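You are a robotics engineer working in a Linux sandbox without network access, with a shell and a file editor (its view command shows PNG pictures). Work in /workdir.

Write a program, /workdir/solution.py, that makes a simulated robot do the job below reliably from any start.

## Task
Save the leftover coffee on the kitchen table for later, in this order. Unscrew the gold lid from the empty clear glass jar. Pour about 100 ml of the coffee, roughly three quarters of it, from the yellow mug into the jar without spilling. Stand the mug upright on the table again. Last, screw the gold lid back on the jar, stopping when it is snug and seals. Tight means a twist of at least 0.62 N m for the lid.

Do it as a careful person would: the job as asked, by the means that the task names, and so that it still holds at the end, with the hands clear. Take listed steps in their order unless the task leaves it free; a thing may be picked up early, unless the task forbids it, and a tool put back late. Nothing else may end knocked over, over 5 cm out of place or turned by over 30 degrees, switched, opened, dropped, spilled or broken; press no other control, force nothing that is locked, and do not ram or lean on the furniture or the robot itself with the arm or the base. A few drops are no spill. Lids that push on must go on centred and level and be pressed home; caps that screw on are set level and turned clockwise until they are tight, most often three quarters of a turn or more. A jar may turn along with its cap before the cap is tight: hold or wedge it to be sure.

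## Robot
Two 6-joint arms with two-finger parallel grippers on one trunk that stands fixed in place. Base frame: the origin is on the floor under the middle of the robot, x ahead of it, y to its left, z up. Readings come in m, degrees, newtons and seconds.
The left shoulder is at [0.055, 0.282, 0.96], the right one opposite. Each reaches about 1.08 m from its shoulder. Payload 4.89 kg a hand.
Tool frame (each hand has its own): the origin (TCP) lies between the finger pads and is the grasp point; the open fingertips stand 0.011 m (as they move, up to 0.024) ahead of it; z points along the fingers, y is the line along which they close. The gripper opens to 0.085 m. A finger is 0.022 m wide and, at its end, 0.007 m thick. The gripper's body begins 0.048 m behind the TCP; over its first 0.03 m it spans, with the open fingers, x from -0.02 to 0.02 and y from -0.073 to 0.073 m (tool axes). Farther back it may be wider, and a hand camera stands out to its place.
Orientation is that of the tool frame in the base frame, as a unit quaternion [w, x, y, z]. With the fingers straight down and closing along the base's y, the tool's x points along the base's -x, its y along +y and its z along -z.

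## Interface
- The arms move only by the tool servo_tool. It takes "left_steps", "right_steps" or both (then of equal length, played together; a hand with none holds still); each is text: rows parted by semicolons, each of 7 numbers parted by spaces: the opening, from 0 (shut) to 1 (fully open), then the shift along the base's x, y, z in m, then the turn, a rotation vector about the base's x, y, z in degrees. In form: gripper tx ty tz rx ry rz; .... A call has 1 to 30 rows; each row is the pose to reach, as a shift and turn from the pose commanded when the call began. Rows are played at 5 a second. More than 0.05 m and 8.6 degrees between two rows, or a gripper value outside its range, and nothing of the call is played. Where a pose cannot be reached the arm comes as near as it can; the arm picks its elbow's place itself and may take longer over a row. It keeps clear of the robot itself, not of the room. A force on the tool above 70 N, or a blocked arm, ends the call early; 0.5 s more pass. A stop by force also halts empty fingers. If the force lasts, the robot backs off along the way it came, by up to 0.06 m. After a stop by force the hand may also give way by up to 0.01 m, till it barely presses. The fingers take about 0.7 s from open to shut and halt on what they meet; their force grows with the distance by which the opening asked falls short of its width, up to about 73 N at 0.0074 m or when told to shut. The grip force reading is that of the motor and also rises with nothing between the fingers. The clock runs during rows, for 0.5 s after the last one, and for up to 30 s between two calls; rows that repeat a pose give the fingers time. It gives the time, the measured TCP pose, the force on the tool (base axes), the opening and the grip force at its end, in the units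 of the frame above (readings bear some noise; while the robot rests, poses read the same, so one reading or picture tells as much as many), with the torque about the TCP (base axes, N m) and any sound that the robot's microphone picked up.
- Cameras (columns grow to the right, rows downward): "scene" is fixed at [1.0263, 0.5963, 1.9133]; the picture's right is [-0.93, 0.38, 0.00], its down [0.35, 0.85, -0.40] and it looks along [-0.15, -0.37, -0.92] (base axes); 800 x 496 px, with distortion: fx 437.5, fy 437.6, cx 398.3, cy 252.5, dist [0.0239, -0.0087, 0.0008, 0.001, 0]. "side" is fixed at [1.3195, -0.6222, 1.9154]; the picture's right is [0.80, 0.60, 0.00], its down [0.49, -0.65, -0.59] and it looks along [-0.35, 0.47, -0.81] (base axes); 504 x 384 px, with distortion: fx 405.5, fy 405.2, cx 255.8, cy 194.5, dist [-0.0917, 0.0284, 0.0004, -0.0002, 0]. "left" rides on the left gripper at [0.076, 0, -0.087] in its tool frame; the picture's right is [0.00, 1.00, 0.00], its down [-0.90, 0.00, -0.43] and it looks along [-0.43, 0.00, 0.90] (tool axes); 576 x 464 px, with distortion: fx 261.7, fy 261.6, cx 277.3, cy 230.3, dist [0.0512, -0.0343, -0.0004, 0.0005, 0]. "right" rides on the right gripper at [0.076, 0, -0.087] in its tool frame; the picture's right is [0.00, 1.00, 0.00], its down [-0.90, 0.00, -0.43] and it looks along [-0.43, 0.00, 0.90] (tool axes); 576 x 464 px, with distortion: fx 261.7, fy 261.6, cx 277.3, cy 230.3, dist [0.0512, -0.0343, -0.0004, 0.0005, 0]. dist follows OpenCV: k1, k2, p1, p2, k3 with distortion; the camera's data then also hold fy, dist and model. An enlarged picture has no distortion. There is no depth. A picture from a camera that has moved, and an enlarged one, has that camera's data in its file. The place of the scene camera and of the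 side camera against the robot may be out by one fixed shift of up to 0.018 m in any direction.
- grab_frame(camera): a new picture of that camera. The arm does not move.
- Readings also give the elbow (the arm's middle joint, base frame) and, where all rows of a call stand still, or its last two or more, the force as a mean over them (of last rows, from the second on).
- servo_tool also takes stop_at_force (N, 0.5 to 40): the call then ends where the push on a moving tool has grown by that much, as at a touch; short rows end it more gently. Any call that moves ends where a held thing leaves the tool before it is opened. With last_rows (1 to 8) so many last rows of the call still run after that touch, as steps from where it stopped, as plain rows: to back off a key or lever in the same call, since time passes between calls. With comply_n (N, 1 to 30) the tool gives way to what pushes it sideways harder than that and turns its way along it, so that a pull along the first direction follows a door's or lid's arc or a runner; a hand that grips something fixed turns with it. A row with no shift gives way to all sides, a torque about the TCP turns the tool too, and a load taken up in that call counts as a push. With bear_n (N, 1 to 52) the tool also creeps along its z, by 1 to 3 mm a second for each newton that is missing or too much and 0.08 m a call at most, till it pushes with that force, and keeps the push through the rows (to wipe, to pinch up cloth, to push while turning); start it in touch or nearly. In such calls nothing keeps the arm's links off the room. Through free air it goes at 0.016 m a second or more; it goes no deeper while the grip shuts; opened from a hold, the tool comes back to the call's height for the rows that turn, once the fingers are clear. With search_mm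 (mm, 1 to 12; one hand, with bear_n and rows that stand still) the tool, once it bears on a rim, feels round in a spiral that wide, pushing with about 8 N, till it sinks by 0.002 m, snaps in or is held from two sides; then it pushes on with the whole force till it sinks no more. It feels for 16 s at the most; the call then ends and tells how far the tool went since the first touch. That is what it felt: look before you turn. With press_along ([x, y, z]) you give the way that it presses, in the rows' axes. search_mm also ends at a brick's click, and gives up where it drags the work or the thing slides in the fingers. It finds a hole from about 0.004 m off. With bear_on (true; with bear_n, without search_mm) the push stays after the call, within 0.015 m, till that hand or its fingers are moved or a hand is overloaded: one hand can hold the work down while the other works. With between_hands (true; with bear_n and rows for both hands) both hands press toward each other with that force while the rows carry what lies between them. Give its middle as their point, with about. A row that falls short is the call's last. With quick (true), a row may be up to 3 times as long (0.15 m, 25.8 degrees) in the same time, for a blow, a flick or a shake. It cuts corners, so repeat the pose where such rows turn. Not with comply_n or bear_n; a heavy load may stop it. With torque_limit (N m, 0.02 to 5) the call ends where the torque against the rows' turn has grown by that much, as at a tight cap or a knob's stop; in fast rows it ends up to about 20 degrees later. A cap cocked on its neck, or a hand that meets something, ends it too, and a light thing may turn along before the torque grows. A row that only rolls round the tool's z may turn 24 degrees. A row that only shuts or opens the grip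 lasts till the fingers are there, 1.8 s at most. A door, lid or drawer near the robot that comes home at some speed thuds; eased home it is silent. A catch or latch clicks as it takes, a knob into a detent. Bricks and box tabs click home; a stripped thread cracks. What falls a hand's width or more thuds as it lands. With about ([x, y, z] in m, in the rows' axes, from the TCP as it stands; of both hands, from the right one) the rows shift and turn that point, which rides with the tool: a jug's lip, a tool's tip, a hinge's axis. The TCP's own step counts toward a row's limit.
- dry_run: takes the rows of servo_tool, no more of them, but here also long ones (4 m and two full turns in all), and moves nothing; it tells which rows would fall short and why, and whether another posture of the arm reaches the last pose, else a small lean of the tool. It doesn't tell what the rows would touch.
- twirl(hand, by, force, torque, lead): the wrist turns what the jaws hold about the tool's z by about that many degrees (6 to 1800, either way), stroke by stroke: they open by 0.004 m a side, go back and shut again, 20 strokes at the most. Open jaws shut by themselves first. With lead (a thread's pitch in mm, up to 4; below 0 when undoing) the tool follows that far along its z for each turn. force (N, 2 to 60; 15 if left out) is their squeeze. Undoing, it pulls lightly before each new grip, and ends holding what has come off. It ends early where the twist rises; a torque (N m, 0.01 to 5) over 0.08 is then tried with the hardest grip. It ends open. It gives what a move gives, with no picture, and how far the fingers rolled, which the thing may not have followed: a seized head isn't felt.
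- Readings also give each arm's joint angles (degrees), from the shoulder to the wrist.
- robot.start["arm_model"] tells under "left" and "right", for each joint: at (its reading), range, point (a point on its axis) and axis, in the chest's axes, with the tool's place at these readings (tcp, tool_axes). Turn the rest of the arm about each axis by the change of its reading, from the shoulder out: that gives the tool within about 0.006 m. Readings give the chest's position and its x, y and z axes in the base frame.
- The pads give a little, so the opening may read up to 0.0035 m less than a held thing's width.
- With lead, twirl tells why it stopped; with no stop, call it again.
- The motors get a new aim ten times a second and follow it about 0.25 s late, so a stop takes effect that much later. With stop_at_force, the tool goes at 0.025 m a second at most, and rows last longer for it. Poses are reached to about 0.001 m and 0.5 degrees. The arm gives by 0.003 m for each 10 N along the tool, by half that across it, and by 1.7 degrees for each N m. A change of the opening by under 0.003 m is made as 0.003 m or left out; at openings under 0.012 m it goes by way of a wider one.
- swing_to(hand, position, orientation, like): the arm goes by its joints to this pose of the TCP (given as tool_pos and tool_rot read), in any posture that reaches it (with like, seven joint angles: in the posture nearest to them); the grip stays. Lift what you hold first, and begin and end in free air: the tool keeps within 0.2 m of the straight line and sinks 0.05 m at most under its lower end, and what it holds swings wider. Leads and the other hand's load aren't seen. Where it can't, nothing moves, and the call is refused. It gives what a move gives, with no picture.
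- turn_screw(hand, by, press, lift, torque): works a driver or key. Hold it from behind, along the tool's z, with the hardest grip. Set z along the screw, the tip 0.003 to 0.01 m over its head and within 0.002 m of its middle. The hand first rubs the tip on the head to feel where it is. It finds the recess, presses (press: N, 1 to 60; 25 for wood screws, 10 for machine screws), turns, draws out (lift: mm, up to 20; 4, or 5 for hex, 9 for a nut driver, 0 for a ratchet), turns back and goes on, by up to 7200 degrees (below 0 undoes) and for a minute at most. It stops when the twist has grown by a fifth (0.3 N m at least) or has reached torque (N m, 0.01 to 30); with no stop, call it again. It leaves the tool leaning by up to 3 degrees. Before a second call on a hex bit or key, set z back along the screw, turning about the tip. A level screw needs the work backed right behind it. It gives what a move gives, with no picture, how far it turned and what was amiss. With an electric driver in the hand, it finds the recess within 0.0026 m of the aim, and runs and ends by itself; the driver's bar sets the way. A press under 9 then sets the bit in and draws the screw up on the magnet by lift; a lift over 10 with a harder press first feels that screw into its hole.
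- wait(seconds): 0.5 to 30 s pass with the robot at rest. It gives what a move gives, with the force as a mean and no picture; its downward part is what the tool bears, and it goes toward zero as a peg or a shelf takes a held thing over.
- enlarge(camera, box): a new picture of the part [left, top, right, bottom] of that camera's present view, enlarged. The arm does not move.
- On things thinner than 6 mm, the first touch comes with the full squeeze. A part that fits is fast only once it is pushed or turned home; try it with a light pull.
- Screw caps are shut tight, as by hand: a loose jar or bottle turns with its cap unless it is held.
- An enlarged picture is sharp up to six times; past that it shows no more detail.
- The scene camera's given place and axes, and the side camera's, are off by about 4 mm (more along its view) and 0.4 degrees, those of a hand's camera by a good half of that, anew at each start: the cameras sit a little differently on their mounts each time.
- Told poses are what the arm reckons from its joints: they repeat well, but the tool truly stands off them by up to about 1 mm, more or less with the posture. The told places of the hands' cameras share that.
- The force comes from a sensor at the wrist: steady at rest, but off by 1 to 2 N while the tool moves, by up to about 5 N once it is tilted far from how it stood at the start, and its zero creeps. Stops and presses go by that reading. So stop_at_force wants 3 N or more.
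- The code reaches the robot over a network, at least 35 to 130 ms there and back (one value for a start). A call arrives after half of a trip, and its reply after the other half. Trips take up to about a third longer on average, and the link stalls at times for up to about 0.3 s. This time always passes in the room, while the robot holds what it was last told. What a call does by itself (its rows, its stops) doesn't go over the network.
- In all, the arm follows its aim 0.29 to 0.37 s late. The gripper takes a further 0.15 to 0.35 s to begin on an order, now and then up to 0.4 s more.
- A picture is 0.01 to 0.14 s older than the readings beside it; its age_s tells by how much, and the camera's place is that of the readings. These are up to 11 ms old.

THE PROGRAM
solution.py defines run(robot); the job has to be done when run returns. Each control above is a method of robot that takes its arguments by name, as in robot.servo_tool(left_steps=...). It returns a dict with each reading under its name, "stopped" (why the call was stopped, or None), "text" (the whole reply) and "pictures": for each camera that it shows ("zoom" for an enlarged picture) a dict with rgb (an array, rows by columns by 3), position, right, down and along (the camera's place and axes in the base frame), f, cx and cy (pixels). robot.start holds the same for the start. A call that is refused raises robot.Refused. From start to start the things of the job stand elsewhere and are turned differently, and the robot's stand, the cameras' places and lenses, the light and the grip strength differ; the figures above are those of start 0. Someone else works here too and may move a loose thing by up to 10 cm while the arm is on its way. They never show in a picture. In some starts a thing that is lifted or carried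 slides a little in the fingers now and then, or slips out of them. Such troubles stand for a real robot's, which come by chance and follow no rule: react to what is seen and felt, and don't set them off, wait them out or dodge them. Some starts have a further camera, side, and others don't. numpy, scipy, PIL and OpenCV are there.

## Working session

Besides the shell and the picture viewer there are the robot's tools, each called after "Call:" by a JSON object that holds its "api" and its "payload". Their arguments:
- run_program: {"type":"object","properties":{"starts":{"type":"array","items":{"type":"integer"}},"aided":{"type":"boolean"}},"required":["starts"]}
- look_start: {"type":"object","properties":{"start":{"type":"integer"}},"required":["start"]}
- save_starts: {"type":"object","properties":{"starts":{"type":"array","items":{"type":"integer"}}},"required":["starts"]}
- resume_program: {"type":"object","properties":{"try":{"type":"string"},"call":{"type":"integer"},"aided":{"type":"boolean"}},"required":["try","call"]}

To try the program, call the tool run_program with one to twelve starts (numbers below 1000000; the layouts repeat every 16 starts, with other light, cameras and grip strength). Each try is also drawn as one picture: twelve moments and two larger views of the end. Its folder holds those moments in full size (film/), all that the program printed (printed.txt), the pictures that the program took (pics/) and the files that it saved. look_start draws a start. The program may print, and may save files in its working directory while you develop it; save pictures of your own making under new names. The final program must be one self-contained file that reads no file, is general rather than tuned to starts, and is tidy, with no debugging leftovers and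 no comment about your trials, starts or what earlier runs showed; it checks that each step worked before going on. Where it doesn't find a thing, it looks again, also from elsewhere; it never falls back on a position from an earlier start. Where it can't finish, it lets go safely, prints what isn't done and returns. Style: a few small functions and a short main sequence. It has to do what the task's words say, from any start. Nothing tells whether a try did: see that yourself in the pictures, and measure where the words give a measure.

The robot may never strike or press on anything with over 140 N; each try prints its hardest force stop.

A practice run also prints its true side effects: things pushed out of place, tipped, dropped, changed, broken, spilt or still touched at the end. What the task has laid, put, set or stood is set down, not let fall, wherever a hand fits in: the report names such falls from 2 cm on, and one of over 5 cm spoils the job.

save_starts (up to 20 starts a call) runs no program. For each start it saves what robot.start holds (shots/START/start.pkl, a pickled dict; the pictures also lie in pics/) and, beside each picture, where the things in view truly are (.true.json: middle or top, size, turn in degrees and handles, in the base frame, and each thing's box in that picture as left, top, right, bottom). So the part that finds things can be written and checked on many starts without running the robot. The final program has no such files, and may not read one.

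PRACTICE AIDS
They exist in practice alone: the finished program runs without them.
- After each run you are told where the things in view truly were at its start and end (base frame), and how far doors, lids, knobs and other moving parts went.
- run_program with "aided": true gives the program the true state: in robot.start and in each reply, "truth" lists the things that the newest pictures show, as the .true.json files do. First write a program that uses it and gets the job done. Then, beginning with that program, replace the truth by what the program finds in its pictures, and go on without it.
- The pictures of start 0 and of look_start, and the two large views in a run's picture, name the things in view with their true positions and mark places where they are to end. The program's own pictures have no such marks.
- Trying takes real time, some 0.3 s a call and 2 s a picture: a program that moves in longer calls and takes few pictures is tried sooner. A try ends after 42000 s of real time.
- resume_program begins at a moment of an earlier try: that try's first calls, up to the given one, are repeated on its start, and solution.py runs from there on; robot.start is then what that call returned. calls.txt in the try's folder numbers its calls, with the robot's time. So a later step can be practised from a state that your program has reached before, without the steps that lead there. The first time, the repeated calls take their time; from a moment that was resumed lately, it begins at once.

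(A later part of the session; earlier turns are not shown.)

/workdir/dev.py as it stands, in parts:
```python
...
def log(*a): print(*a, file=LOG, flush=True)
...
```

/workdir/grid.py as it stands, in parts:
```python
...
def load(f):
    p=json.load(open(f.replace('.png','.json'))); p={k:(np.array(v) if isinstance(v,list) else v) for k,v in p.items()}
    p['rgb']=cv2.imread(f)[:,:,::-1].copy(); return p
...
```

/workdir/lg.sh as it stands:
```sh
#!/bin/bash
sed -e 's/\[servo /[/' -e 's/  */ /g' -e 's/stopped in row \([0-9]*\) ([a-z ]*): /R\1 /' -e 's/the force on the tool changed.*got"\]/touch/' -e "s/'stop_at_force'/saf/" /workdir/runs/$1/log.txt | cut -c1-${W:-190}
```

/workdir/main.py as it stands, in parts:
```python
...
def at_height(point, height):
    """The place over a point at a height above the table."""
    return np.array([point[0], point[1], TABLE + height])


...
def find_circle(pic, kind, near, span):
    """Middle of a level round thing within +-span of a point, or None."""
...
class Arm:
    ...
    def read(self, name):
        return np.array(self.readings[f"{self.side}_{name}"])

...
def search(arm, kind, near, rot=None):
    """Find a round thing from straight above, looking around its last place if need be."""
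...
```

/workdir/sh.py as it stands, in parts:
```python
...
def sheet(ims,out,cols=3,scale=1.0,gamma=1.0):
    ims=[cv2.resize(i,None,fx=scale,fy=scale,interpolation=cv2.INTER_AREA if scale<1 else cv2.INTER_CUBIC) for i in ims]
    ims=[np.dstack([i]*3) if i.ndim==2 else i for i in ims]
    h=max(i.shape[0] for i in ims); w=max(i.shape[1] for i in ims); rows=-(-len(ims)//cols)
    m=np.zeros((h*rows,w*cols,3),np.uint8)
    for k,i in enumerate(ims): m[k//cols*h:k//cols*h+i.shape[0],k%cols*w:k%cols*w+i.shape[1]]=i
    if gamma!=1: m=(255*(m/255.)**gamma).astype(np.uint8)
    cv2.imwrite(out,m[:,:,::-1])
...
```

```bash
cd /workdir && grep MOVED runs/024*/log.txt | cut -c1-150; f() { W=250 ./lg.sh $1 | sed -n "$2" | grep -v find_fingers | sed -e 's/ lid\[[^ ]* [^ ]*//' | cut -c1-190; }; echo 4242; f 024_start4242 '/== take_mug/,$p'; echo 600006;  f 024_start600006 '/== take_mug/,/== tip_out/p'
```

```text
runs/024_start2018/log.txt:     MOVED tablecloth [ 1.061 -0.16   0.739] [1.061, -0.162, 0.74]
runs/024_start2018/log.txt:     MOVED sweetener box [ 0.765 -0.27   0.778] [0.767, -0.268, 0.778]
runs/024_start40/log.txt:     MOVED tablecloth [ 1.061 -0.16   0.739] [1.062, -0.164, 0.74]
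runs/024_start40004/log.txt:     MOVED tablecloth [ 1.011 -0.11   0.739] [1.011, -0.112, 0.74]
runs/024_start600006/log.txt:     MOVED tablecloth [ 1.111 -0.11   0.739] [1.111, -0.112, 0.74]
runs/024_start700007/log.txt:     MOVED tablecloth [ 1.011 -0.11   0.739] [1.011, -0.112, 0.739]
4242
== take_mug
[l t=97.2] p=[ 0.861 -0.0439 0.9594] f=[ 0.4 1.4 -0.3] mz=-0.08 o=0.0851 jar[0.796,0.064,0.8] 180/1 mug[0.87,-0.058,0.8] 130/0
 pic l #10
 find_circle coffee [ 0.8794 -0.0703 0.791 ] 0.83
 find_handle 128
[l t=98.8] p=[ 0.8677 -0.0538 0.8838] f=[-0.5 1.6 -1.1] mz=-0.07 o=0.0851 jar[0.796,0.064,0.8] 180/1 mug[0.87,-0.058,0.8] 130/0
 pic l #11
 find_circle coffee [ 0.8792 -0.0701 0.792 ] 0.78
[l t=102.3] p=[ 0.8792 -0.071 0.8223] f=[1.2 0.6 0. ] mz=-0.11 o=0.0851 {saf: 8} jar[0.796,0.064,0.8] 180/1 mug[0.87,-0.058,0.8] 130/0
[l t=104.7] p=[ 0.8793 -0.0708 0.8224] f=[ 1. 1.1 -0.3] mz=-0.1 o=0.0731 jar[0.796,0.064,0.8] 180/1 mug[0.87,-0.059,0.8] 130/0
[l t=107.7] p=[ 0.8794 -0.07 0.9528] f=[ 1.2 0.8 -4.6] mz=-0.16 o=0.0735 jar[0.796,0.064,0.8] 180/1 mug[0.871,-0.061,0.896] 133/0
 pic l #12
 find_circle rim None 0.2
== give_up
[r t=111.0] p=[ 0.5799 -0.2599 1.08 ] f=[-1. -0.1 -1.5] mz=-0.11 o=0.0851 jar[0.796,0.064,0.8] 180/1 mug[0.871,-0.061,0.896] 133/0
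[r t=112.9] p=[ 0.4247 -0.2923 1.111 ] f=[-0.9 0. -1.5] mz=-0.1 o=0.0851 jar[0.796,0.064,0.8] 180/1 mug[0.871,-0.061,0.896] 133/0
[l t=113.8] p=[ 0.8794 -0.07 0.9528] f=[ 0. 1.1 -4.4] mz=-0.07 o=0.0735 jar[0.796,0.064,0.8] 180/1 mug[0.871,-0.061,0.896] 133/0
[l t=116.2] p=[ 0.88 -0.0719 0.8561] f=[ 0.2 0.6 19.4] mz=-0.1 o=0.0735 jar[0.796,0.064,0.8] 180/1 mug[0.871,-0.063,0.799] 133/0
[l t=117.3] p=[ 0.8795 -0.0716 0.8572] f=[0.9 2.1 1. ] mz=-0.12 o=0.0735 {saf: 4} ["R3 touch jar[0.796,0.064,0.8] 180/1 mug[0.871,-0.062,0.8] 133/0
[l t=120.1] p=[ 0.8797 -0.0717 0.8575] f=[ 0.7 1.1 -0.7] mz=-0.1 o=0.0847 jar[0.796,0.064,0.8] 180/1 mug[0.871,-0.062,0.8] 133/0
[l t=121.8] p=[ 0.822 -0. 0.9404] f=[ 1.3 0.1 -1.4] mz=-0.09 o=0.0847 jar[0.796,0.064,0.8] 180/1 mug[0.871,-0.062,0.8] 133/0
600006
== take_mug
[l t=98.1] p=[0.913 0.0068 0.9606] f=[ 0.2 -0.1 -0.5] mz=-0.03 o=0.0852 jar[0.779,0.081,0.8] -176/2 mug[0.92,-0.008,0.8] 130/0
 pic l #10
 find_circle coffee [ 0.9304 -0.0207 0.791 ] 0.88
 find_handle 128
[l t=100.6] p=[ 0.9179 -0.0051 0.882 ] f=[0.4 0.5 0.1] mz=-0.08 o=0.0852 jar[0.779,0.081,0.8] -176/2 mug[0.92,-0.008,0.8] 130/0
 pic l #11
 find_circle coffee [ 0.9302 -0.021 0.7926] 0.82
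[l t=104.0] p=[ 0.9307 -0.0211 0.8224] f=[-0.2 0.6 -0.1] mz=-0.05 o=0.0852 {saf: 8} jar[0.779,0.081,0.8] -176/2 mug[0.92,-0.008,0.8] 130/0
[l t=106.3] p=[ 0.9306 -0.0212 0.8224] f=[0. 0.5 0.1] mz=-0.08 o=0.0733 jar[0.779,0.081,0.8] -176/2 mug[0.92,-0.008,0.8] 130/0
[l t=109.0] p=[ 0.9303 -0.0204 0.953 ] f=[ 0.5 -0.2 -0.7] mz=-0.07 o=0.0408 ['R11 the held thing left the tool; the commanded pose is now the measured one'] jar[0.779,0.081,0.8] -176/2 mug[0
[l t=110.9] p=[ 0.9302 -0.0204 0.9532] f=[ 0.2 -0.1 -0.3] mz=-0.05 o=0.0852 jar[0.779,0.081,0.8] -176/2 mug[0.911,-0.054,0.8] 138/0
[l t=112.5] p=[0.8725 0.0508 1.0387] f=[ 0.2 0.1 -0.4] mz=-0.07 o=0.0852 jar[0.779,0.081,0.8] -176/2 mug[0.911,-0.054,0.8] 138/0
[l t=113.8] p=[0.9123 0.004 0.9598] f=[ 0.4 0. -0.2] mz=-0.07 o=0.0852 jar[0.779,0.081,0.8] -176/2 mug[0.911,-0.054,0.8] 138/0
 pic l #12
 find_circle coffee [ 0.9232 -0.0652 0.791 ] 0.91
[l t=115.2] p=[ 0.9056 -0.0393 0.9599] f=[ 0.5 0.2 -0.1] mz=-0.05 o=0.0852 jar[0.779,0.081,0.8] -176/2 mug[0.911,-0.054,0.8] 138/0
 pic l #13
 find_circle coffee [ 0.9233 -0.0651 0.791 ] 0.9
 find_handle 136
[l t=116.8] p=[ 0.9096 -0.0504 0.8835] f=[ 0. 0.2 -0.3] mz=-0.04 o=0.0852 jar[0.779,0.081,0.8] -176/2 mug[0.911,-0.054,0.8] 138/0
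 pic l #14
 find_circle coffee [ 0.9232 -0.065 0.7905] 0.89
[l t=120.3] p=[ 0.9235 -0.0651 0.8234] f=[ 0.5 0.2 -0.1] mz=-0.08 o=0.0852 {saf: 8} jar[0.779,0.081,0.8] -176/2 mug[0.911,-0.054,0.8] 138/0
[l t=122.5] p=[ 0.9236 -0.0655 0.8228] f=[-0.2 0. -0.2] mz=-0.04 o=0.0728 jar[0.779,0.081,0.8] -176/2 mug[0.912,-0.054,0.8] 138/0
[l t=125.4] p=[ 0.9231 -0.0645 0.9522] f=[ 0.2 0.4 -4. ] mz=-0.08 o=0.0728 jar[0.779,0.081,0.8] -176/2 mug[0.911,-0.053,0.93] 139/0
 pic l #15
 find_circle rim [ 0.9231 -0.0629 0.9789] 0.47
 find_circle coffee [ 0.9226 -0.064 0.9229] 0.73
 HELD ml=126.0 pitch=55.5 rim=[ 0.0143 -0.001 -0.0225]
== hold_jar
[l t=131.0] p=[0.7941 0.1679 0.9953] f=[ 0.5 0. -3.1] mz=-0.03 o=0.0728 jar[0.779,0.081,0.8] -176/2 mug[0.798,0.195,0.989] 86/42
 pic l #16
 find_circle ring [0.7782 0.0806 0.829 ] 0.97
[r t=134.6] p=[0.6064 0.0588 0.9499] f=[-0.4 0.7 -2.9] mz=-0.12 o=0.0852 jar[0.779,0.081,0.8] -176/2 mug[0.798,0.195,0.989] 86/42
[r t=136.5] p=[0.7113 0.0715 0.8251] f=[-0.2 0.9 -2.7] mz=-0.17 o=0.0852 jar[0.779,0.081,0.8] -176/2 mug[0.798,0.195,0.99] 86/42
 pic l #17
 find_circle ring [0.7782 0.0807 0.829 ] 0.96
[r t=140.0] p=[0.7748 0.0808 0.81 ] f=[-0.4 0.7 -3.1] mz=-0.13 o=0.0852 {saf: 8} jar[0.779,0.081,0.8] -176/2 mug[0.798,0.195,0.989] 86/42
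[r t=142.1] p=[0.7748 0.0809 0.81 ] f=[-0.7 1. -2.6] mz=-0.17 o=0.074 jar[0.779,0.081,0.8] -176/2 mug[0.798,0.195,0.989] 86/42
[r t=143.5] p=[0.7748 0.0806 0.8275] f=[-0.3 1.3 -4.8] mz=-0.24 o=0.0736 jar[0.78,0.081,0.807] -176/2 mug[0.798,0.195,0.989] 86/42
 pic l #18
 find_circle ring [0.7791 0.0814 0.847 ] 0.65
== tip_out
```

```bash
cd /workdir && f() { W=250 ./lg.sh $1 | sed -n "$2" | grep -v find_fingers | sed -e 's/ lid\[[^ ]* [^ ]*//' | cut -c1-190; }; echo 98765; f 024_start98765 '/== take_mug/,/== seat_lid/p'
```

```text
98765
== take_mug
[l t=95.3] p=[0.8116 0.0055 0.9593] f=[ 0.3 -0.6 0.5] mz=0.03 o=0.0851 jar[0.689,0.102,0.8] 76/2 mug[0.82,-0.008,0.8] 130/0
 pic l #10
 find_circle coffee [ 0.831 -0.0206 0.791 ] 0.88
 find_handle 128
[l t=96.9] p=[ 0.8187 -0.0046 0.8837] f=[ 0.5 -0.2 0.7] mz=0.0 o=0.0851 jar[0.689,0.102,0.8] 76/2 mug[0.82,-0.008,0.8] 130/0
 pic l #11
 find_circle coffee [ 0.8304 -0.0202 0.793 ] 0.85
[l t=100.3] p=[ 0.8315 -0.0208 0.8228] f=[0.7 0.1 1.1] mz=-0.04 o=0.0851 {saf: 8} jar[0.689,0.102,0.8] 76/2 mug[0.82,-0.008,0.8] 130/0
[l t=102.6] p=[ 0.8313 -0.0208 0.8229] f=[-0.2 -0.6 0.9] mz=0.04 o=0.0731 jar[0.689,0.102,0.8] 76/2 mug[0.82,-0.008,0.8] 130/0
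[l t=105.0] p=[ 0.8312 -0.0205 0.9239] f=[ 0.9 -0.1 0.5] mz=-0.03 o=0.0232 ['R9 the held thing left the tool; the commanded pose is now the measured one'] jar[0.689,0.102,0.8] 76/2 mug[0.831
[l t=107.3] p=[ 0.8312 -0.021 0.924 ] f=[ 0.7 -0.3 0.2] mz=-0.02 o=0.0851 jar[0.689,0.102,0.8] 76/2 mug[0.831,-0.05,0.8] 164/0
[l t=109.0] p=[0.7739 0.0513 1.0093] f=[ 0.5 -0.4 0. ] mz=0.0 o=0.0851 jar[0.689,0.102,0.8] 76/2 mug[0.831,-0.05,0.8] 164/0
[l t=110.1] p=[0.8137 0.0055 0.9598] f=[ 0. -0.8 0.7] mz=0.03 o=0.0851 jar[0.689,0.102,0.8] 76/2 mug[0.831,-0.05,0.8] 164/0
 pic l #12
 find_circle coffee [ 0.8467 -0.0548 0.791 ] 0.92
[l t=111.4] p=[ 0.829 -0.0296 0.96 ] f=[-0.2 -0.3 0.3] mz=0.03 o=0.0851 jar[0.689,0.102,0.8] 76/2 mug[0.831,-0.05,0.8] 164/0
 pic l #13
 find_circle coffee [ 0.8468 -0.0547 0.791 ] 0.94
 find_handle 160
[l t=113.2] p=[ 0.8287 -0.0453 0.8833] f=[ 0.1 -0.4 0.5] mz=0.07 o=0.0851 jar[0.689,0.102,0.8] 76/2 mug[0.831,-0.05,0.8] 164/0
 pic l #14
 find_circle coffee [ 0.8465 -0.0542 0.7916] 0.9
[l t=116.7] p=[ 0.8474 -0.0543 0.823 ] f=[-0.1 0.2 0.7] mz=0.02 o=0.0851 {saf: 8} jar[0.689,0.102,0.8] 76/2 mug[0.831,-0.05,0.8] 164/0
[l t=119.0] p=[ 0.8473 -0.0546 0.823 ] f=[-0.6 -0.1 0.9] mz=0.04 o=0.0713 jar[0.689,0.102,0.8] 76/2 mug[0.831,-0.05,0.8] 164/0
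[l t=121.8] p=[ 0.8466 -0.0544 0.9522] f=[-0.1 0.1 -3.5] mz=0.01 o=0.0713 jar[0.689,0.102,0.8] 76/2 mug[0.831,-0.05,0.929] 164/0
 pic l #15
 find_circle rim [ 0.8458 -0.0529 0.9782] 0.4
 find_circle coffee [ 0.8458 -0.0539 0.9226] 0.76
 HELD ml=127.5 pitch=55.6 rim=[ 0.0137 -0.0008 -0.0221]
== hold_jar
[l t=128.4] p=[0.7018 0.187 0.9953] f=[ 0.1 -0.1 -3.8] mz=-0.01 o=0.0708 jar[0.689,0.102,0.8] 76/2 mug[0.703,0.216,0.985] 98/37
 pic l #16
 find_circle ring [0.6893 0.1017 0.829 ] 0.98
[r t=132.1] p=[0.5196 0.0659 0.9501] f=[ 1.7 -4.5 -4.2] mz=0.51 o=0.0851 jar[0.689,0.102,0.8] 76/2 mug[0.703,0.216,0.984] 98/37
[r t=134.0] p=[0.623 0.088 0.8246] f=[ 0.5 -4.5 -4.1] mz=0.51 o=0.0851 jar[0.689,0.102,0.8] 76/2 mug[0.703,0.216,0.984] 98/37
 pic l #17
 find_circle ring [0.6895 0.1015 0.829 ] 0.98
[r t=137.6] p=[0.6867 0.1011 0.81 ] f=[ 0.9 -4.2 -4.2] mz=0.47 o=0.0851 {saf: 8} jar[0.689,0.102,0.8] 76/2 mug[0.703,0.216,0.984] 98/37
[r t=139.9] p=[0.6865 0.1013 0.8103] f=[ 0.6 -4.4 -4.4] mz=0.49 o=0.0736 jar[0.69,0.102,0.8] 76/1 mug[0.703,0.216,0.984] 98/37
[r t=141.3] p=[0.6869 0.1013 0.8283] f=[ 1.5 -4.7 -6.5] mz=0.54 o=0.0736 jar[0.69,0.102,0.818] 76/1 mug[0.703,0.216,0.984] 98/37
 pic l #18
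 find_circle ring [0.6899 0.1015 0.847 ] 0.94
== tip_out
[l t=144.4] p=[0.6976 0.1502 0.9097] f=[-0.2 -0.2 -3.4] mz=-0.02 o=0.0708 jar[0.69,0.102,0.818] 76/1 mug[0.699,0.181,0.904] 102/46
[l t=148.0] p=[0.698 0.1503 0.9095] f=[-0.7 -0.8 -2.9] mz=-0.02 o=0.0708 jar[0.69,0.102,0.818] 76/1 mug[0.699,0.181,0.903] 101/46
[l t=150.1] p=[0.7015 0.1873 0.9949] f=[ 0. -0.6 -2.3] mz=-0.02 o=0.0708 jar[0.69,0.102,0.818] 76/1 mug[0.703,0.216,0.984] 98/37
[r t=151.0] p=[0.6853 0.1012 0.829 ] f=[ 1.2 -4.1 -7.1] mz=0.46 o=0.0736 jar[0.688,0.102,0.818] 76/1 mug[0.703,0.216,0.984] 98/37
[r t=153.3] p=[0.6865 0.1014 0.8106] f=[ 0.7 -4.5 -3.8] mz=0.52 o=0.0736 {saf: 4} ["R9 touch jar[0.69,0.102,0.8] 76/2 mug[0.703,0.216,0.984] 98/37
[r t=154.8] p=[0.6866 0.1014 0.8105] f=[ 1.2 -4.5 -4.1] mz=0.53 o=0.0851 jar[0.69,0.102,0.8] 76/2 mug[0.703,0.216,0.984] 98/37
[r t=156.7] p=[0.5319 0.0675 0.8417] f=[ 1.4 -4.4 -4.8] mz=0.5 o=0.0851 jar[0.69,0.102,0.8] 76/2 mug[0.703,0.216,0.984] 98/37
 pic r #19
 jar_ml 82.0 0.84
[r t=158.7] p=[0.5315 0.0674 1.0009] f=[ 1.3 -4.7 -4.9] mz=0.53 o=0.0851 jar[0.69,0.102,0.8] 76/2 mug[0.703,0.216,0.984] 98/37
== hold_jar
[l t=159.5] p=[0.7045 0.187 0.9951] f=[-0.6 -0.7 -2.9] mz=-0.03 o=0.0708 jar[0.69,0.102,0.8] 76/2 mug[0.705,0.216,0.984] 99/37
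 pic l #20
 find_circle ring [0.6893 0.1019 0.829 ] 0.95
[r t=161.1] p=[0.5197 0.0666 0.9492] f=[ 1.1 -4.2 -4.2] mz=0.47 o=0.0851 jar[0.69,0.102,0.8] 76/2 mug[0.705,0.216,0.984] 99/37
[r t=163.0] p=[0.6236 0.0878 0.8256] f=[ 0.9 -4.5 -4.6] mz=0.51 o=0.0851 jar[0.69,0.102,0.8] 76/2 mug[0.705,0.216,0.984] 99/37
 pic l #21
 find_circle ring [0.6891 0.1019 0.829 ] 0.96
[r t=166.6] p=[0.6859 0.1013 0.8103] f=[ 0.8 -4.5 -4.6] mz=0.51 o=0.0851 {saf: 8} jar[0.69,0.102,0.8] 76/2 mug[0.705,0.216,0.984] 99/37
[r t=168.8] p=[0.6858 0.1012 0.8103] f=[ 0.5 -4.6 -4.2] mz=0.5 o=0.0736 jar[0.69,0.102,0.8] 76/2 mug[0.705,0.216,0.984] 99/37
[r t=170.3] p=[0.6862 0.101 0.8275] f=[ 1.2 -4.1 -7.8] mz=0.46 o=0.0736 jar[0.69,0.102,0.817] 76/1 mug[0.705,0.216,0.984] 99/37
 pic l #22
 find_circle ring [0.6896 0.1017 0.847 ] 0.93
== tip_out
[l t=173.9] p=[0.6964 0.1465 0.9101] f=[-0.8 -0.2 -3.4] mz=-0.03 o=0.0708 jar[0.69,0.102,0.817] 76/1 mug[0.698,0.177,0.912] 109/61
[l t=177.0] p=[0.6969 0.1489 0.9098] f=[-1.1 -0.5 -3. ] mz=-0.07 o=0.0708 jar[0.69,0.102,0.817] 76/1 mug[0.698,0.179,0.905] 103/50
[l t=179.1] p=[0.7045 0.1872 0.9953] f=[-0.7 -0.6 -3.1] mz=-0.02 o=0.0708 jar[0.69,0.102,0.817] 76/1 mug[0.705,0.214,0.982] 98/33
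[r t=179.9] p=[0.6863 0.1011 0.8279] f=[ 1.3 -4.4 -7.5] mz=0.49 o=0.0736 jar[0.69,0.102,0.817] 76/1 mug[0.705,0.214,0.982] 98/33
[r t=182.2] p=[0.6856 0.1012 0.8104] f=[ 1.5 -4.4 -4.1] mz=0.51 o=0.0736 {saf: 4} ["R9 touch jar[0.69,0.102,0.8] 76/2 mug[0.705,0.214,0.982] 98/33
[r t=183.7] p=[0.6856 0.1012 0.8103] f=[ 1.5 -4.4 -4.6] mz=0.51 o=0.0851 jar[0.689,0.102,0.8] 76/2 mug[0.705,0.214,0.982] 98/33
[r t=185.6] p=[0.5306 0.0685 0.8409] f=[ 2. -4. -4.7] mz=0.48 o=0.0851 jar[0.689,0.102,0.8] 76/2 mug[0.705,0.214,0.982] 98/33
 pic r #23
 jar_ml 88.0 0.83
[r t=187.6] p=[0.53 0.0686 1.0009] f=[ 1.4 -4.5 -5.2] mz=0.5 o=0.0851 jar[0.689,0.102,0.8] 76/2 mug[0.705,0.214,0.982] 98/33
[swing r t=192.2] p=[ 0.5802 -0.2605 1.0802] f=[ 0. -0.6 -1.5] mz=0.02 o=0.0851 jar[0.689,0.102,0.8] 76/2 mug[0.705,0.214,0.982] 98/33
[l t=196.2] p=[ 0.8471 -0.0561 0.951 ] f=[-0.2 -0.2 -2.5] mz=0.05 o=0.0708 jar[0.689,0.102,0.8] 76/2 mug[0.836,-0.054,0.923] 166/9
 pic l #24
 find_circle rim [ 0.8453 -0.0545 0.9726] 0.44
 find_circle coffee [ 0.8553 -0.0607 0.8929] 0.57
 HELD ml=44.3 pitch=64.0 rim=[ 0.0103 -0.0006 -0.0192]
[l t=199.6] p=[ 0.8462 -0.0543 0.951 ] f=[ 0.1 -0.8 -2.5] mz=0.06 o=0.0708 jar[0.689,0.102,0.8] 76/2 mug[0.831,-0.051,0.925] 166/1
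[l t=201.9] p=[ 0.8459 -0.0553 0.8454] f=[-0.2 -0.5 -2.3] mz=0.05 o=0.0708 jar[0.689,0.102,0.8] 76/2 mug[0.831,-0.051,0.819] 166/1
[l t=204.2] p=[ 0.8456 -0.0543 0.826 ] f=[ 0.1 -0.7 -1.3] mz=0.06 o=0.0708 {saf: 4} ["R9 touch jar[0.689,0.102,0.8] 76/2 mug[0.83,-0.051,0.8] 166/1
[l t=205.7] p=[ 0.8456 -0.0543 0.8261] f=[-0.1 -0.4 0.8] mz=0.06 o=0.0851 jar[0.689,0.102,0.8] 76/2 mug[0.831,-0.051,0.8] 167/0
[l t=207.3] p=[ 0.7837 -0.0216 0.9179] f=[ 0.7 -0.7 0.7] mz=0.03 o=0.0851 jar[0.689,0.102,0.8] 76/2 mug[0.831,-0.051,0.8] 167/0
[l t=208.8] p=[ 0.8287 -0.0294 0.9596] f=[ 0. -0.9 0.3] mz=0.05 o=0.0851 jar[0.689,0.102,0.8] 76/2 mug[0.831,-0.051,0.8] 167/0
 pic l #25
 find_circle rim [ 0.8476 -0.0537 0.8473] 0.71
 find_circle coffee [ 0.8465 -0.0548 0.7804] 0.83
[swing l t=212.9] p=[0.5801 0.26 1.0801] f=[0.3 0.3 0.3] mz=0.07 o=0.0851 jar[0.689,0.102,0.8] 76/2 mug[0.831,-0.051,0.8] 167/0
== hold_jar
[r t=216.5] p=[0.6719 0.0758 0.96 ] f=[-0.2 -0.8 -1.2] mz=0.02 o=0.0851 jar[0.689,0.102,0.8] 76/2 mug[0.831,-0.051,0.8] 167/0
 pic r #26
 find_circle ring [0.6887 0.1023 0.829 ] 0.74
[l t=219.2] p=[0.5208 0.1443 0.9498] f=[0.9 0.4 0.6] mz=0.04 o=0.0851 jar[0.689,0.102,0.8] 76/2 mug[0.831,-0.051,0.8] 167/0
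[l t=221.0] p=[0.623 0.1187 0.8253] f=[0.1 0.2 0.2] mz=0.11 o=0.0851 jar[0.689,0.102,0.8] 76/2 mug[0.831,-0.051,0.8] 167/0
 pic r #27
 find_circle ring [0.6885 0.1025 0.829 ] 0.78
[l t=224.7] p=[0.6856 0.1036 0.8097] f=[0.3 0. 0.1] mz=0.12 o=0.0851 {saf: 8} jar[0.689,0.102,0.8] 76/2 mug[0.831,-0.051,0.8] 167/0
[l t=227.0] p=[0.6853 0.1036 0.8097] f=[0.1 0. 0. ] mz=0.11 o=0.0736 jar[0.69,0.102,0.8] 76/2 mug[0.831,-0.051,0.8] 167/0
== seat_lid
```

```bash
cd /workdir && cat sh.py; ls runs/024_start4242/pics/*left.png runs/024_start98765/pics/*left.png | tr '\n' ' '; echo; cat > sl.py <<'E'
# height of things relative to the hand that holds them, call by call: prints changes
import re,sys,glob,numpy as np
for pat in sys.argv[1:]:
  for d in sorted(glob.glob(f'runs/{pat}')):
    prev={}; out=[]; sec=''
    for l in open(d+'/log.txt'):
        if l.startswith('=='): sec=l.split()[1]
        m=re.search(r' ([lr]) t=([\d.]+)\] p=\[(.*?)\].* o=(\S+)',l)
        if not m: continue
        h,t,p,o=m[1],m[2],np.array(m[3].split(),float),float(m[4])
        if 'left the tool' in l: out.append(f'{sec}@{t}:OUT')
        T={n:np.array(eval(c)) for n,c in re.findall(r'(jar|lid|mug)(\[[^\]]*\])',l)}
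        name=('lid' if o<0.066 else min(('jar','mug'),key=lambda n:np.linalg.norm(T[n]-p) if n in T else 9)) if o<0.0755 else None
        if name not in T or sec in('unscrew','tighten'): prev.pop(h,None); continue
        r=np.linalg.norm(T[name]-p)
        if h in prev and prev[h][0]==name and abs(r-prev[h][1])>0.003 and r<0.08: out.append(f'{sec}@{t}:{name}{(r-prev[h][1])*1000:+.0f}')
        prev[h]=name,r
    if out: print(d[5:],*out)
E
python sl.py '022*' '023*' '024*'
```

```text
import pickle,glob,cv2,numpy as np,sys
def ld(f):
    s=pickle.load(open(f,'rb')); s['pic']['rgb']=cv2.imdecode(s['pic']['rgb'],1); 
    for k in ('position','right','down','along'): s['pic'][k]=np.array(s['pic'][k])
    s['T']={t['name']:t for t in (s['truth'] or [])}; s['file']=f
    return s
def get(run,tag):
    return [ld(f) for f in sorted(glob.glob(f'/workdir/runs/{run}/shot*_{tag}.pkl'))]
def sheet(ims,out,cols=3,scale=1.0,gamma=1.0):
    ims=[cv2.resize(i,None,fx=scale,fy=scale,interpolation=cv2.INTER_AREA if scale<1 else cv2.INTER_CUBIC) for i in ims]
    ims=[np.dstack([i]*3) if i.ndim==2 else i for i in ims]
    h=max(i.shape[0] for i in ims); w=max(i.shape[1] for i in ims); rows=-(-len(ims)//cols)
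    m=np.zeros((h*rows,w*cols,3),np.uint8)
    for k,i in enumerate(ims): m[k//cols*h:k//cols*h+i.shape[0],k%cols*w:k%cols*w+i.shape[1]]=i
    if gamma!=1: m=(255*(m/255.)**gamma).astype(np.uint8)
    cv2.imwrite(out,m[:,:,::-1])
if __name__=='__main__':
    run=sys.argv[1]; ims=[s['pic']['rgb'] for t in sys.argv[4:] for s in get(run,t)]
    sheet(ims,'/workdir/pics/a.png',int(sys.argv[2]),float(sys.argv[3]),0.8)
runs/024_start4242/pics/000_left.png runs/024_start4242/pics/068_left.png runs/024_start4242/pics/070_left.png runs/024_start4242/pics/075_left.png runs/024_start98765/pics/000_left.png runs/024_start98765/pics/067_left.png runs/024_start98765/pics/069_left.png runs/024_start98765/pics/078_left.png runs/024_start98765/pics/080_left.png runs/024_start98765/pics/083_left.png runs/024_start98765/pics/088_left.png runs/024_start98765/pics/091_left.png runs/024_start98765/pics/094_left.png runs/024_start98765/pics/099_left.png runs/024_start98765/pics/112_left.png runs/024_start98765/pics/115_left.png runs/024_start98765/pics/120_left.png runs/024_start98765/pics/134_left.png runs/024_start98765/pics/142_left.png 
022_start34 hold_jar@126.3:jar+10 seat_lid@229.9:lid-5 give_up@268.6:jar+7
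023_start47 hold_jar@30.7:jar+10
024_start4242 take_mug@107.7:mug+31
024_start600006 take_mug@109.0:OUT hold_jar@143.5:jar+10
024_start98765 take_mug@105.0:OUT
```

```bash
cd /workdir && python - <<'E'
from sh import sheet
from PIL import Image
import numpy as np
fs=['runs/024_start4242/pics/075_left.png']+[f'runs/024_start98765/pics/{n}_left.png' for n in ('083','094','115','134')]+['runs/024_start2018/pics/'+sorted(__import__('os').listdir('runs/024_start2018/pics'))[0]]
import glob
fs[-1]=sorted(glob.glob('runs/024_start2018/pics/*left.png'))[6]
sheet([np.array(Image.open(f).convert('RGB')) for f in fs],'pics/a.png',3,0.85)
E
W=220 ./lg.sh 023_start47 | sed -n '/== hold_jar/,/== unscrew/p' | head -16 | cut -c1-170; W=220 ./lg.sh 022_start34 | grep -A22 -m2 "== tip_out" | tail -24 | sed -e 's/ lid\[[^ ]* [^ ]*//' | cut -c1-170 | head -9
```

```text
== hold_jar
[r t=19.3] p=[0.7945 0.0835 0.9719] f=[0. 0.6 0. ] mz=-0.06 o=0.0853 jar[0.813,0.108,0.8] 96/0 lid[0.813,0.108,0.845] 96/0 mug[0.82,-0.008,0.8] 130/0
 pic r #6
 find_fingers [-3.2 -3. 0.3] 0.47
 find_circle lid [0.8124 0.1082 0.853 ] 0.99
[l t=21.9] p=[0.6415 0.1377 0.9503] f=[ 1.7 2.9 -3.3] mz=-0.48 o=0.0853 jar[0.813,0.108,0.8] 96/0 lid[0.813,0.108,0.845] 96/0 mug[0.82,-0.008,0.8] 130/0
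[l t=23.8] p=[0.7457 0.1209 0.8244] f=[ 1.6 2.2 -4. ] mz=-0.37 o=0.0853 jar[0.813,0.108,0.8] 96/0 lid[0.813,0.108,0.845] 96/0 mug[0.82,-0.008,0.8] 130/0
 pic r #7
 find_fingers [ 0.1 -2.7 -0.1] 0.4
 find_circle lid [0.8126 0.1081 0.853 ] 0.99
[l t=27.5] p=[0.81 0.1087 0.8101] f=[ 1.4 3. -3.8] mz=-0.49 o=0.0853 {saf: 8} jar[0.813,0.108,0.8] 96/0 lid[0.813,0.108,0.845] 96/0 mug[0.82,-0.008,0.8] 130/0
[l t=29.8] p=[0.8099 0.1089 0.8098] f=[ 1.9 2.9 -4.1] mz=-0.47 o=0.0712 jar[0.813,0.108,0.8] 96/0 lid[0.813,0.108,0.845] 96/0 mug[0.82,-0.008,0.8] 130/0
[l t=30.7] p=[0.8099 0.1091 0.8205] f=[ 1.7 2.7 -3.7] mz=-0.46 o=0.0715 jar[0.812,0.109,0.8] 95/0 lid[0.812,0.109,0.845] 95/0 mug[0.82,-0.008,0.8] 130/0
[l t=32.0] p=[0.7611 0.0983 0.8212] f=[ 2.2 2.7 -1.3] mz=-0.39 o=0.0712 jar[0.764,0.098,0.8] 94/1 lid[0.764,0.098,0.845] 94/1 mug[0.82,-0.008,0.8] 130/0
[l t=33.1] p=[0.761 0.098 0.8211] f=[ 1.6 3.1 -2.5] mz=-0.46 o=0.0712 {saf: 4} ["R3 touch jar[0.763,0.098,0.8] 94/1 lid[0.764,0.097,0.845] 94/1 mug[0.82,-0.008,0.8] 130/0
== unscrew
--
== tip_out
[l t=158.8] p=[0.803 0.101 0.9104] f=[-0.9 -0.3 -2.9] mz=-0.09 o=0.0728 jar[0.797,0.059,0.818] 175/1 mug[0.807,0.129,0.915] 90/64
[l t=161.7] p=[0.8026 0.1007 0.9086] f=[-0.5 -0.7 -4. ] mz=-0.05 o=0.0728 jar[0.797,0.058,0.818] 175/1 mug[0.807,0.129,0.913] 89/64
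[l t=163.8] p=[0.8104 0.1478 0.9959] f=[-0.4 0.6 -2.8] mz=-0.03 o=0.0728 jar[0.797,0.059,0.818] 175/1 mug[0.814,0.175,0.988] 85/40
[r t=164.7] p=[0.7916 0.0587 0.8283] f=[ 1.5 4. -4.6] mz=-0.62 o=0.0728 jar[0.796,0.058,0.818] 175/1 mug[0.814,0.175,0.988] 85/40
[r t=167.1] p=[0.7927 0.0589 0.8106] f=[ 1.9 4.5 -2.2] mz=-0.66 o=0.0728 {saf: 4} ["R9 touch jar[0.797,0.059,0.801] 175/1 mug[0.813,0.175,0.988] 85/40
[r t=168.6] p=[0.7928 0.0589 0.8105] f=[ 1.2 4. -1.4] mz=-0.62 o=0.0853 jar[0.797,0.059,0.8] 175/0 mug[0.813,0.175,0.988] 85/40
[r t=170.5] p=[0.6344 0.046 0.8515] f=[ 1.5 4.5 -1.7] mz=-0.69 o=0.0853 jar[0.797,0.059,0.8] 175/0 mug[0.813,0.175,0.988] 85/40
```

View /workdir/pics/a.png

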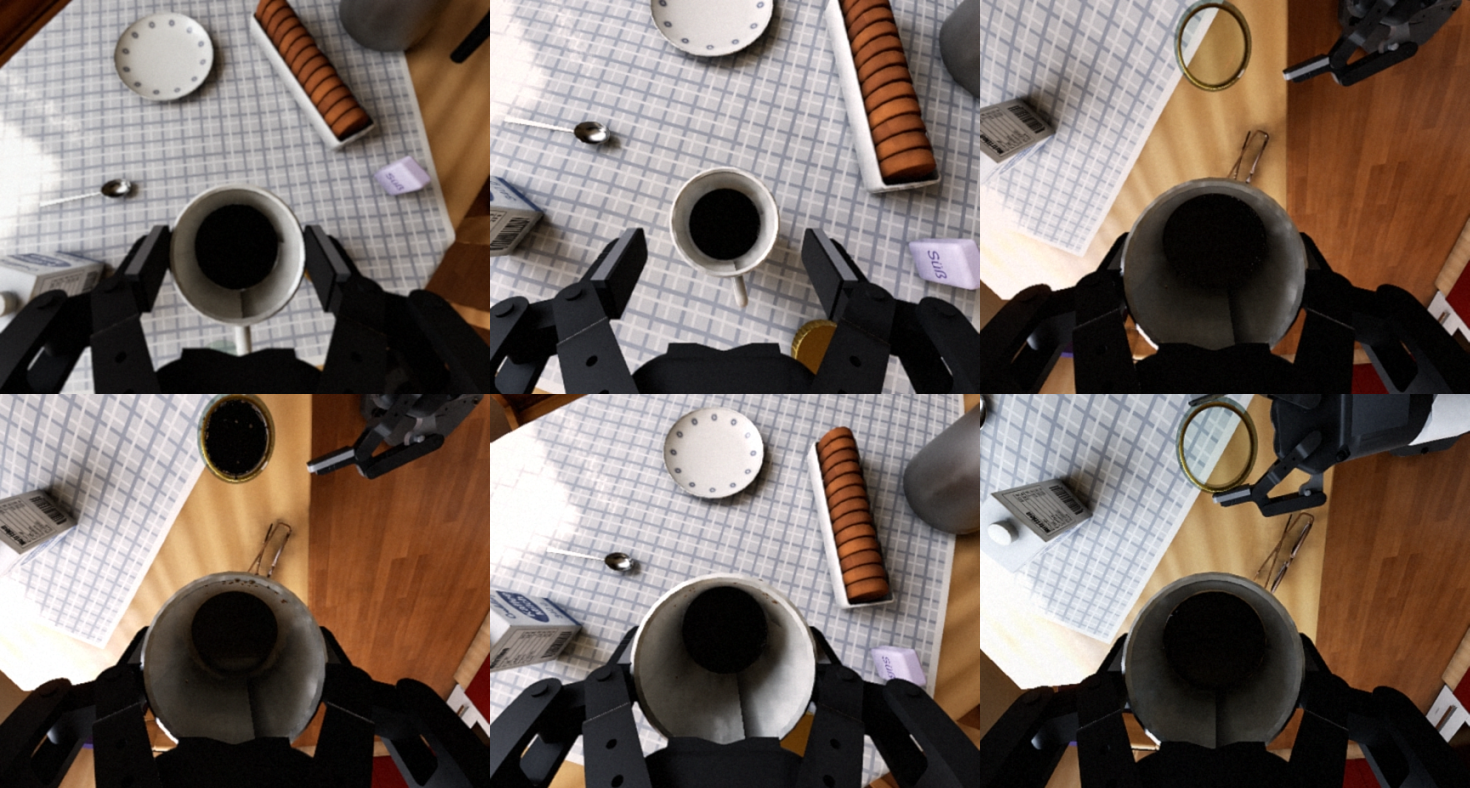

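```bash
cd /workdir && cat grid.py | head -30; cat > ev.py <<'E'
import re,sys,glob,numpy as np,main as M
from grid import load
from multiprocessing import Pool
_fit=M.fit_outline; S=[0]
def fit(*a):
    r=_fit(*a); S[0]=r[1]; S[1:]=[r[0]]; return r
M.fit_outline=fit
def pics(d):
    """(section, png, following find lines, last truth line) for each program picture"""
    fs=sorted(f for f in glob.glob(d+'/pics/*.png') if '/000_' not in f); L=open(d+'/log.txt').read().split('\n'); out=[]; sec=''; last=''
    for i,l in enumerate(L):
        if l.startswith('=='): sec=l.split()[1]
        if l.startswith('['): last=l
        m=re.match(r'  pic . #(\d+)',l)
        if m:
            nx=[]
            for k in L[i+1:]:
                if not k.startswith('     '): break
                nx.append(k.strip())
            T={n:np.array(eval(c)) for n,c in re.findall(r'(jar|lid|mug)(\[[^\]]*\])',last)}
            out.append(dict(sec=sec,png=fs[int(m[1])-1],finds=nx,T=T,tcp=np.array(re.search(r'p=\[(.*?)\]',last)[1].split(),float),next=L[i+1+len(nx)]))
    return out
def vec(s): return np.array(re.search(r'\[(.*?)\]',s)[1].split(),float)
def job(d):
    P=pics(d); o=[d[5:].ljust(16)]
    lidp=[p for p in P if p['sec']=='hold_jar' and any('circle lid' in f for f in p['finds'])][0]
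    pic=load(lidp['png']); j=lidp['T']['jar']
    M.find_circle(pic,'ring',M.at_height(j,M.RING_HEIGHT),[.12,.12,0]); o.append(f'ring|capped {S[0]:.2f}')
    rp=[p for p in P if p['png'].endswith('right.png') and any('circle ring' in f for f in p['finds'])]
    if rp:
        pic=load(rp[0]['png']); M.find_circle(pic,'lid',M.at_height(rp[0]['T']['jar'],M.CAPPED_HEIGHT),[.12,.12,0]); o.append(f'lid|open {S[0]:.2f}')
    for k,p in enumerate(P):
        if p['next'].startswith('== tip_out'):
            pic=load(p['png']); b=load(P[k-1]['png']); j=M.at_height(p['T']['jar'],M.RING_HEIGHT)
            r0=M.find_circle(b,'ring',j,[.02,.02,0]); r03=M.find_circle(b,'ring',r0,[.01,.01,.01])
            r1=M.find_circle(pic,'ring',r0+[0,0,.012],[.01,.01,.015]); s1=S[0]
            o.append(f"lift true {1e3*(p['T']['jar'][2]-.8):.0f} 3d {1e3*(r1[2]-r0[2]):.1f} diff {1e3*(r1[2]-r03[2]):.1f} ({s1:.2f})")
            break
    for p in P:
        if p['sec']!='survey' and any('circle rim' in f for f in p['finds']) and p['tcp'][2]<.956:
            pic=load(p['png']); r=M.find_circle(pic,'rim',p['tcp']+[0,0,.008],[.012,.012,.028]); 
            o.append(f"rim {1e3*(p['T']['mug'][2]+.047-p['tcp'][2]):.0f}/{(8+1e3*S[1][2]):.0f}({S[0]:.2f})")
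    return ' '.join(o)
if __name__=='__main__':
    with Pool(4) as p:
        for r in p.imap(job,[d for a in sys.argv[1:] for d in sorted(glob.glob('runs/'+a))]): print(r)
E
nproc; time python ev.py '022*' '023*' '024*'
```

```text
import sys,json,glob,cv2,numpy as np
from base import *
def load(f):
    p=json.load(open(f.replace('.png','.json'))); p={k:(np.array(v) if isinstance(v,list) else v) for k,v in p.items()}
    p['rgb']=cv2.imread(f)[:,:,::-1].copy(); return p
if __name__=='__main__':
    d=sorted(glob.glob('runs/*'))[-1]; out=[]
    for f in sorted(glob.glob(d+'/pics/*zoom.png')):
        p=load(f); im=(255*(p['rgb']/255.)**0.55).astype(np.uint8); t=np.array([0.76,-0.02,1.0]); e=fwd(45)
        for a in np.arange(-0.1,0.101,0.02):
            u=project(p,[t+a*e-0.04*UP,t+a*e+0.16*UP]).astype(int); cv2.line(im,tuple(u[0]),tuple(u[1]),(0,255,0) if abs(a)>1e-6 else (255,0,0),1)
        for a in np.arange(-0.04,0.161,0.02):
            u=project(p,[t-0.1*e+a*UP,t+0.1*e+a*UP]).astype(int); cv2.line(im,tuple(u[0]),tuple(u[1]),(0,255,0) if abs(a)>1e-6 else (255,0,0),1)
        out.append(im[:460])
    cv2.imwrite('pics/a.png',cv2.resize(np.hstack(out)[:,:,::-1],None,fx=1.15,fy=1.15))
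2
022_start33      ring|capped 0.45 lid|open 0.57 lift true 18 3d 22.1 diff 18.1 (0.76) rim 22/26(0.45) rim 22/26(0.45)
022_start34      ring|capped 0.39 lid|open 0.68 lift true 7 3d 7.8 diff 8.1 (0.64) rim 24/28(0.38) rim 23/27(0.42)
022_start35      ring|capped 0.30 lid|open 0.63 lift true 18 3d 17.3 diff 18.8 (0.93) rim 24/24(0.44) rim 24/24(0.43)
022_start42      ring|capped 0.48 lid|open 0.60 lift true 18 3d 20.2 diff 18.9 (0.85) rim 24/25(0.42) rim 24/24(0.41)
023_start36      ring|capped 0.26 lid|open 0.62 lift true 17 3d 18.4 diff 18.2 (0.71) rim 24/28(0.40) rim 24/28(0.39)
023_start37      ring|capped 0.42 lid|open 0.58 lift true 18 3d 17.5 diff 18.0 (0.86) rim 24/27(0.39) rim 24/27(0.41)
023_start38      ring|capped 0.33 lid|open 0.49 lift true 17 3d 16.0 diff 17.8 (0.91) rim 25/26(0.43) rim 23/25(0.41)
023_start39      ring|capped 0.46 lid|open 0.50 lift true 17 3d 17.2 diff 18.5 (0.96) rim 23/26(0.47) rim 24/25(0.41)
023_start40      ring|capped 0.28 lid|open 0.70 lift true 18 3d 18.6 diff 18.5 (0.96) rim 24/26(0.44) rim 24/26(0.42)
023_start41      ring|capped 0.47 lid|open 0.53 lift true 18 3d 18.3 diff 18.0 (0.97) rim 24/24(0.42) rim 23/23(0.41)
023_start43      ring|capped 0.35 lid|open 0.55 lift true 18 3d 17.0 diff 18.4 (0.97) rim 24/22(0.42) rim 24/21(0.43)
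023_start44      ring|capped 0.45 lid|open 0.53 lift true 18 3d 11.8 diff 18.0 (0.95) rim 24/22(0.48) rim 24/22(0.49)
023_start45      ring|capped 0.33 lid|open 0.63 lift true 18 3d 19.5 diff 19.3 (0.77) rim 23/28(0.38) rim 23/27(0.35)
023_start46      ring|capped 0.33 lid|open 0.68 lift true 18 3d 15.1 diff 17.9 (0.93) rim 24/24(0.40) rim 24/24(0.41)
023_start47      ring|capped 0.49 lid|open 0.56 lift true 18 3d 17.6 diff 18.8 (0.91) rim 24/25(0.46) rim 23/23(0.47)
023_start48      ring|capped 0.39 lid|open 0.69 lift true 18 3d 18.2 diff 18.2 (0.76) rim 24/26(0.43) rim 23/25(0.39)
024_start1001    ring|capped 0.29 lid|open 0.66 lift true 18 3d 15.5 diff 18.5 (0.96) rim 24/24(0.46) rim 23/23(0.47)
024_start2018    ring|capped 0.47 lid|open 0.64 lift true 18 3d 16.2 diff 18.7 (0.97) rim 24/20(0.41) rim 23/20(0.47)
024_start3011    ring|capped 0.43 lid|open 0.67 lift true 18 3d 16.2 diff 18.5 (0.96) rim 24/23(0.42) rim 24/24(0.43)
024_start31415   ring|capped 0.42 lid|open 0.60 lift true 17 3d 15.5 diff 17.5 (0.90) rim 24/26(0.43) rim 25/25(0.43)
024_start40      ring|capped 0.36 lid|open 0.61 lift true 17 3d 16.9 diff 18.7 (0.95) rim 24/26(0.44) rim 24/26(0.46)
024_start40004   ring|capped 0.28 lid|open 0.52 lift true 17 3d 13.4 diff 18.3 (0.97) rim 24/21(0.43) rim 23/20(0.40)
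024_start4242    ring|capped 0.48 rim -10/-7(0.54)
024_start50005   ring|capped 0.47 lid|open 0.63 lift true 17 3d 17.5 diff 17.5 (0.94) rim 25/26(0.41) rim 24/25(0.38)
024_start600006  ring|capped 0.33 lid|open 0.61 lift true 7 3d 9.1 diff 7.0 (0.97) rim 25/27(0.45) rim 24/27(0.46)
024_start700007  ring|capped 0.21 lid|open 0.62 lift true 17 3d 16.1 diff 17.6 (0.84) rim 24/27(0.36) rim 24/26(0.38)
024_start812345  ring|capped 0.21 lid|open 0.67 lift true 18 3d 18.0 diff 18.2 (0.95) rim 23/26(0.42) rim 24/26(0.39)
024_start98765   ring|capped 0.23 lid|open 0.61 lift true 18 3d 15.9 diff 18.0 (0.94) rim 24/25(0.45) rim 19/21(0.44)
real	0m35.906s
user	0m54.570s
sys	0m15.142s
```

```bash
cd /workdir && python - <<'E'
import glob,re,collections,numpy as np
D=collections.defaultdict(list)
for d in sorted(glob.glob('runs/02[234]*')):
    sec='';n=collections.Counter()
    for l in open(d+'/log.txt'):
        if l.startswith('=='): sec=l.split()[1]; n=collections.Counter()
        m=re.search(r'find_circle (\w+) (\[.*\]|None) ([\d.]+)',l)
        if m: n[m[1]]+=1; D[(m[1],sec,min(n[m[1]],3))].append(float(m[3]))
for k in sorted(D): v=np.sort(D[k]); print(k,len(v),v[:4],np.median(v))
E
grep -h find_fingers runs/02[34]*/log.txt | awk '{print $NF}' | sort -n | uniq -c | tr '\n' ';'; echo; for d in runs/02[34]*; do echo -n "$(basename $d | cut -c10-): "; grep -B1 find_fingers $d/log.txt | grep -v '^--' | paste - - | awk '{ if ($NF>m[$2]) m[$2]=$NF } END {print m["l"], m["r"]}' | tr '\n' ';'; done
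```

```text
('coffee', 'survey', 1) 28 [0.67 0.71 0.75 0.75] 0.9
('coffee', 'survey', 2) 28 [0.84 0.87 0.87 0.87] 0.88
('coffee', 'take_mug', 1) 28 [0.83 0.83 0.84 0.85] 0.87
('coffee', 'take_mug', 2) 28 [0.78 0.8  0.8  0.8 ] 0.84
('coffee', 'take_mug', 3) 33 [0.62 0.67 0.68 0.68] 0.73
('coffee', 'tip_out', 1) 27 [0.33 0.37 0.38 0.38] 0.44
('coffee', 'tip_out', 2) 27 [0.76 0.76 0.76 0.77] 0.79
('lid', 'hold_jar', 1) 28 [0.96 0.96 0.96 0.96] 0.97
('lid', 'hold_jar', 2) 28 [0.95 0.96 0.96 0.96] 0.97
('lid', 'seat_lid', 1) 27 [0.98 0.99 0.99 0.99] 0.99
('lid', 'seat_lid', 2) 27 [0.81 0.83 0.85 0.85] 0.88
('lid', 'survey', 1) 28 [0.91 0.92 0.93 0.93] 0.96
('lid', 'survey', 2) 28 [0.95 0.96 0.97 0.97] 0.97
('lid', 'unscrew', 1) 28 [0.95 0.96 0.96 0.96] 0.965
('lid', 'unscrew', 2) 28 [0.78 0.79 0.83 0.86] 0.905
('rim', 'take_mug', 1) 28 [0.2  0.36 0.37 0.37] 0.425
('rim', 'tip_out', 1) 27 [0.34 0.37 0.38 0.38] 0.42
('rim', 'tip_out', 2) 27 [0.6  0.62 0.63 0.63] 0.7
('ring', 'hold_jar', 1) 56 [0.74 0.76 0.77 0.78] 0.92
('ring', 'hold_jar', 2) 56 [0.75 0.76 0.76 0.77] 0.915
('ring', 'hold_jar', 3) 29 [0.56 0.65 0.68 0.71] 0.93
('ring', 'seat_lid', 1) 27 [0.77 0.77 0.8  0.81] 0.89
      1 0.29;      1 0.3;      1 0.31;      3 0.32;      6 0.33;     15 0.34;     11 0.35;     13 0.36;     22 0.37;     21 0.38;     15 0.39;     18 0.4;     12 0.41;     17 0.42;     14 0.43;      7 0.44;     11 0.45;     11 0.46;     12 0.47;      1 0.48;      4 0.49;      9 0.5;      7 0.51;      5 0.52;      3 0.53;      6 0.54;      7 0.55;      2 0.56;      4 0.57;      3 0.58;      2 0.59;      3 0.6;      1 0.61;      8 0.62;      6 0.63;      8 0.64;     14 0.65;     11 0.66;      8 0.67;      9 0.68;      5 0.69;      7 0.7;      9 0.71;      2 0.72;      3 0.73;      1 0.74;      2 0.75;
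36: 0.68 0.73;37: 0.67 0.68;38: 0.65 0.66;39: 0.68 0.71;40: 0.66 0.74;41: 0.64 0.72;43: 0.61 0.7;44: 0.65 0.69;45: 0.66 0.71;46: 0.7 0.7;47: 0.65 0.71;48: 0.68 0.7;1001: 0.65 0.75;2018: 0.65 0.73;3011: 0.7 0.69;31415: 0.68 0.71;40: 0.66 0.73;40004: 0.66 0.69;4242: 0.62 0.75;50005: 0.67 0.71;600006: 0.68 0.7;700007: 0.66 0.72;812345: 0.66 0.71;98765: 0.71 0.71;
```

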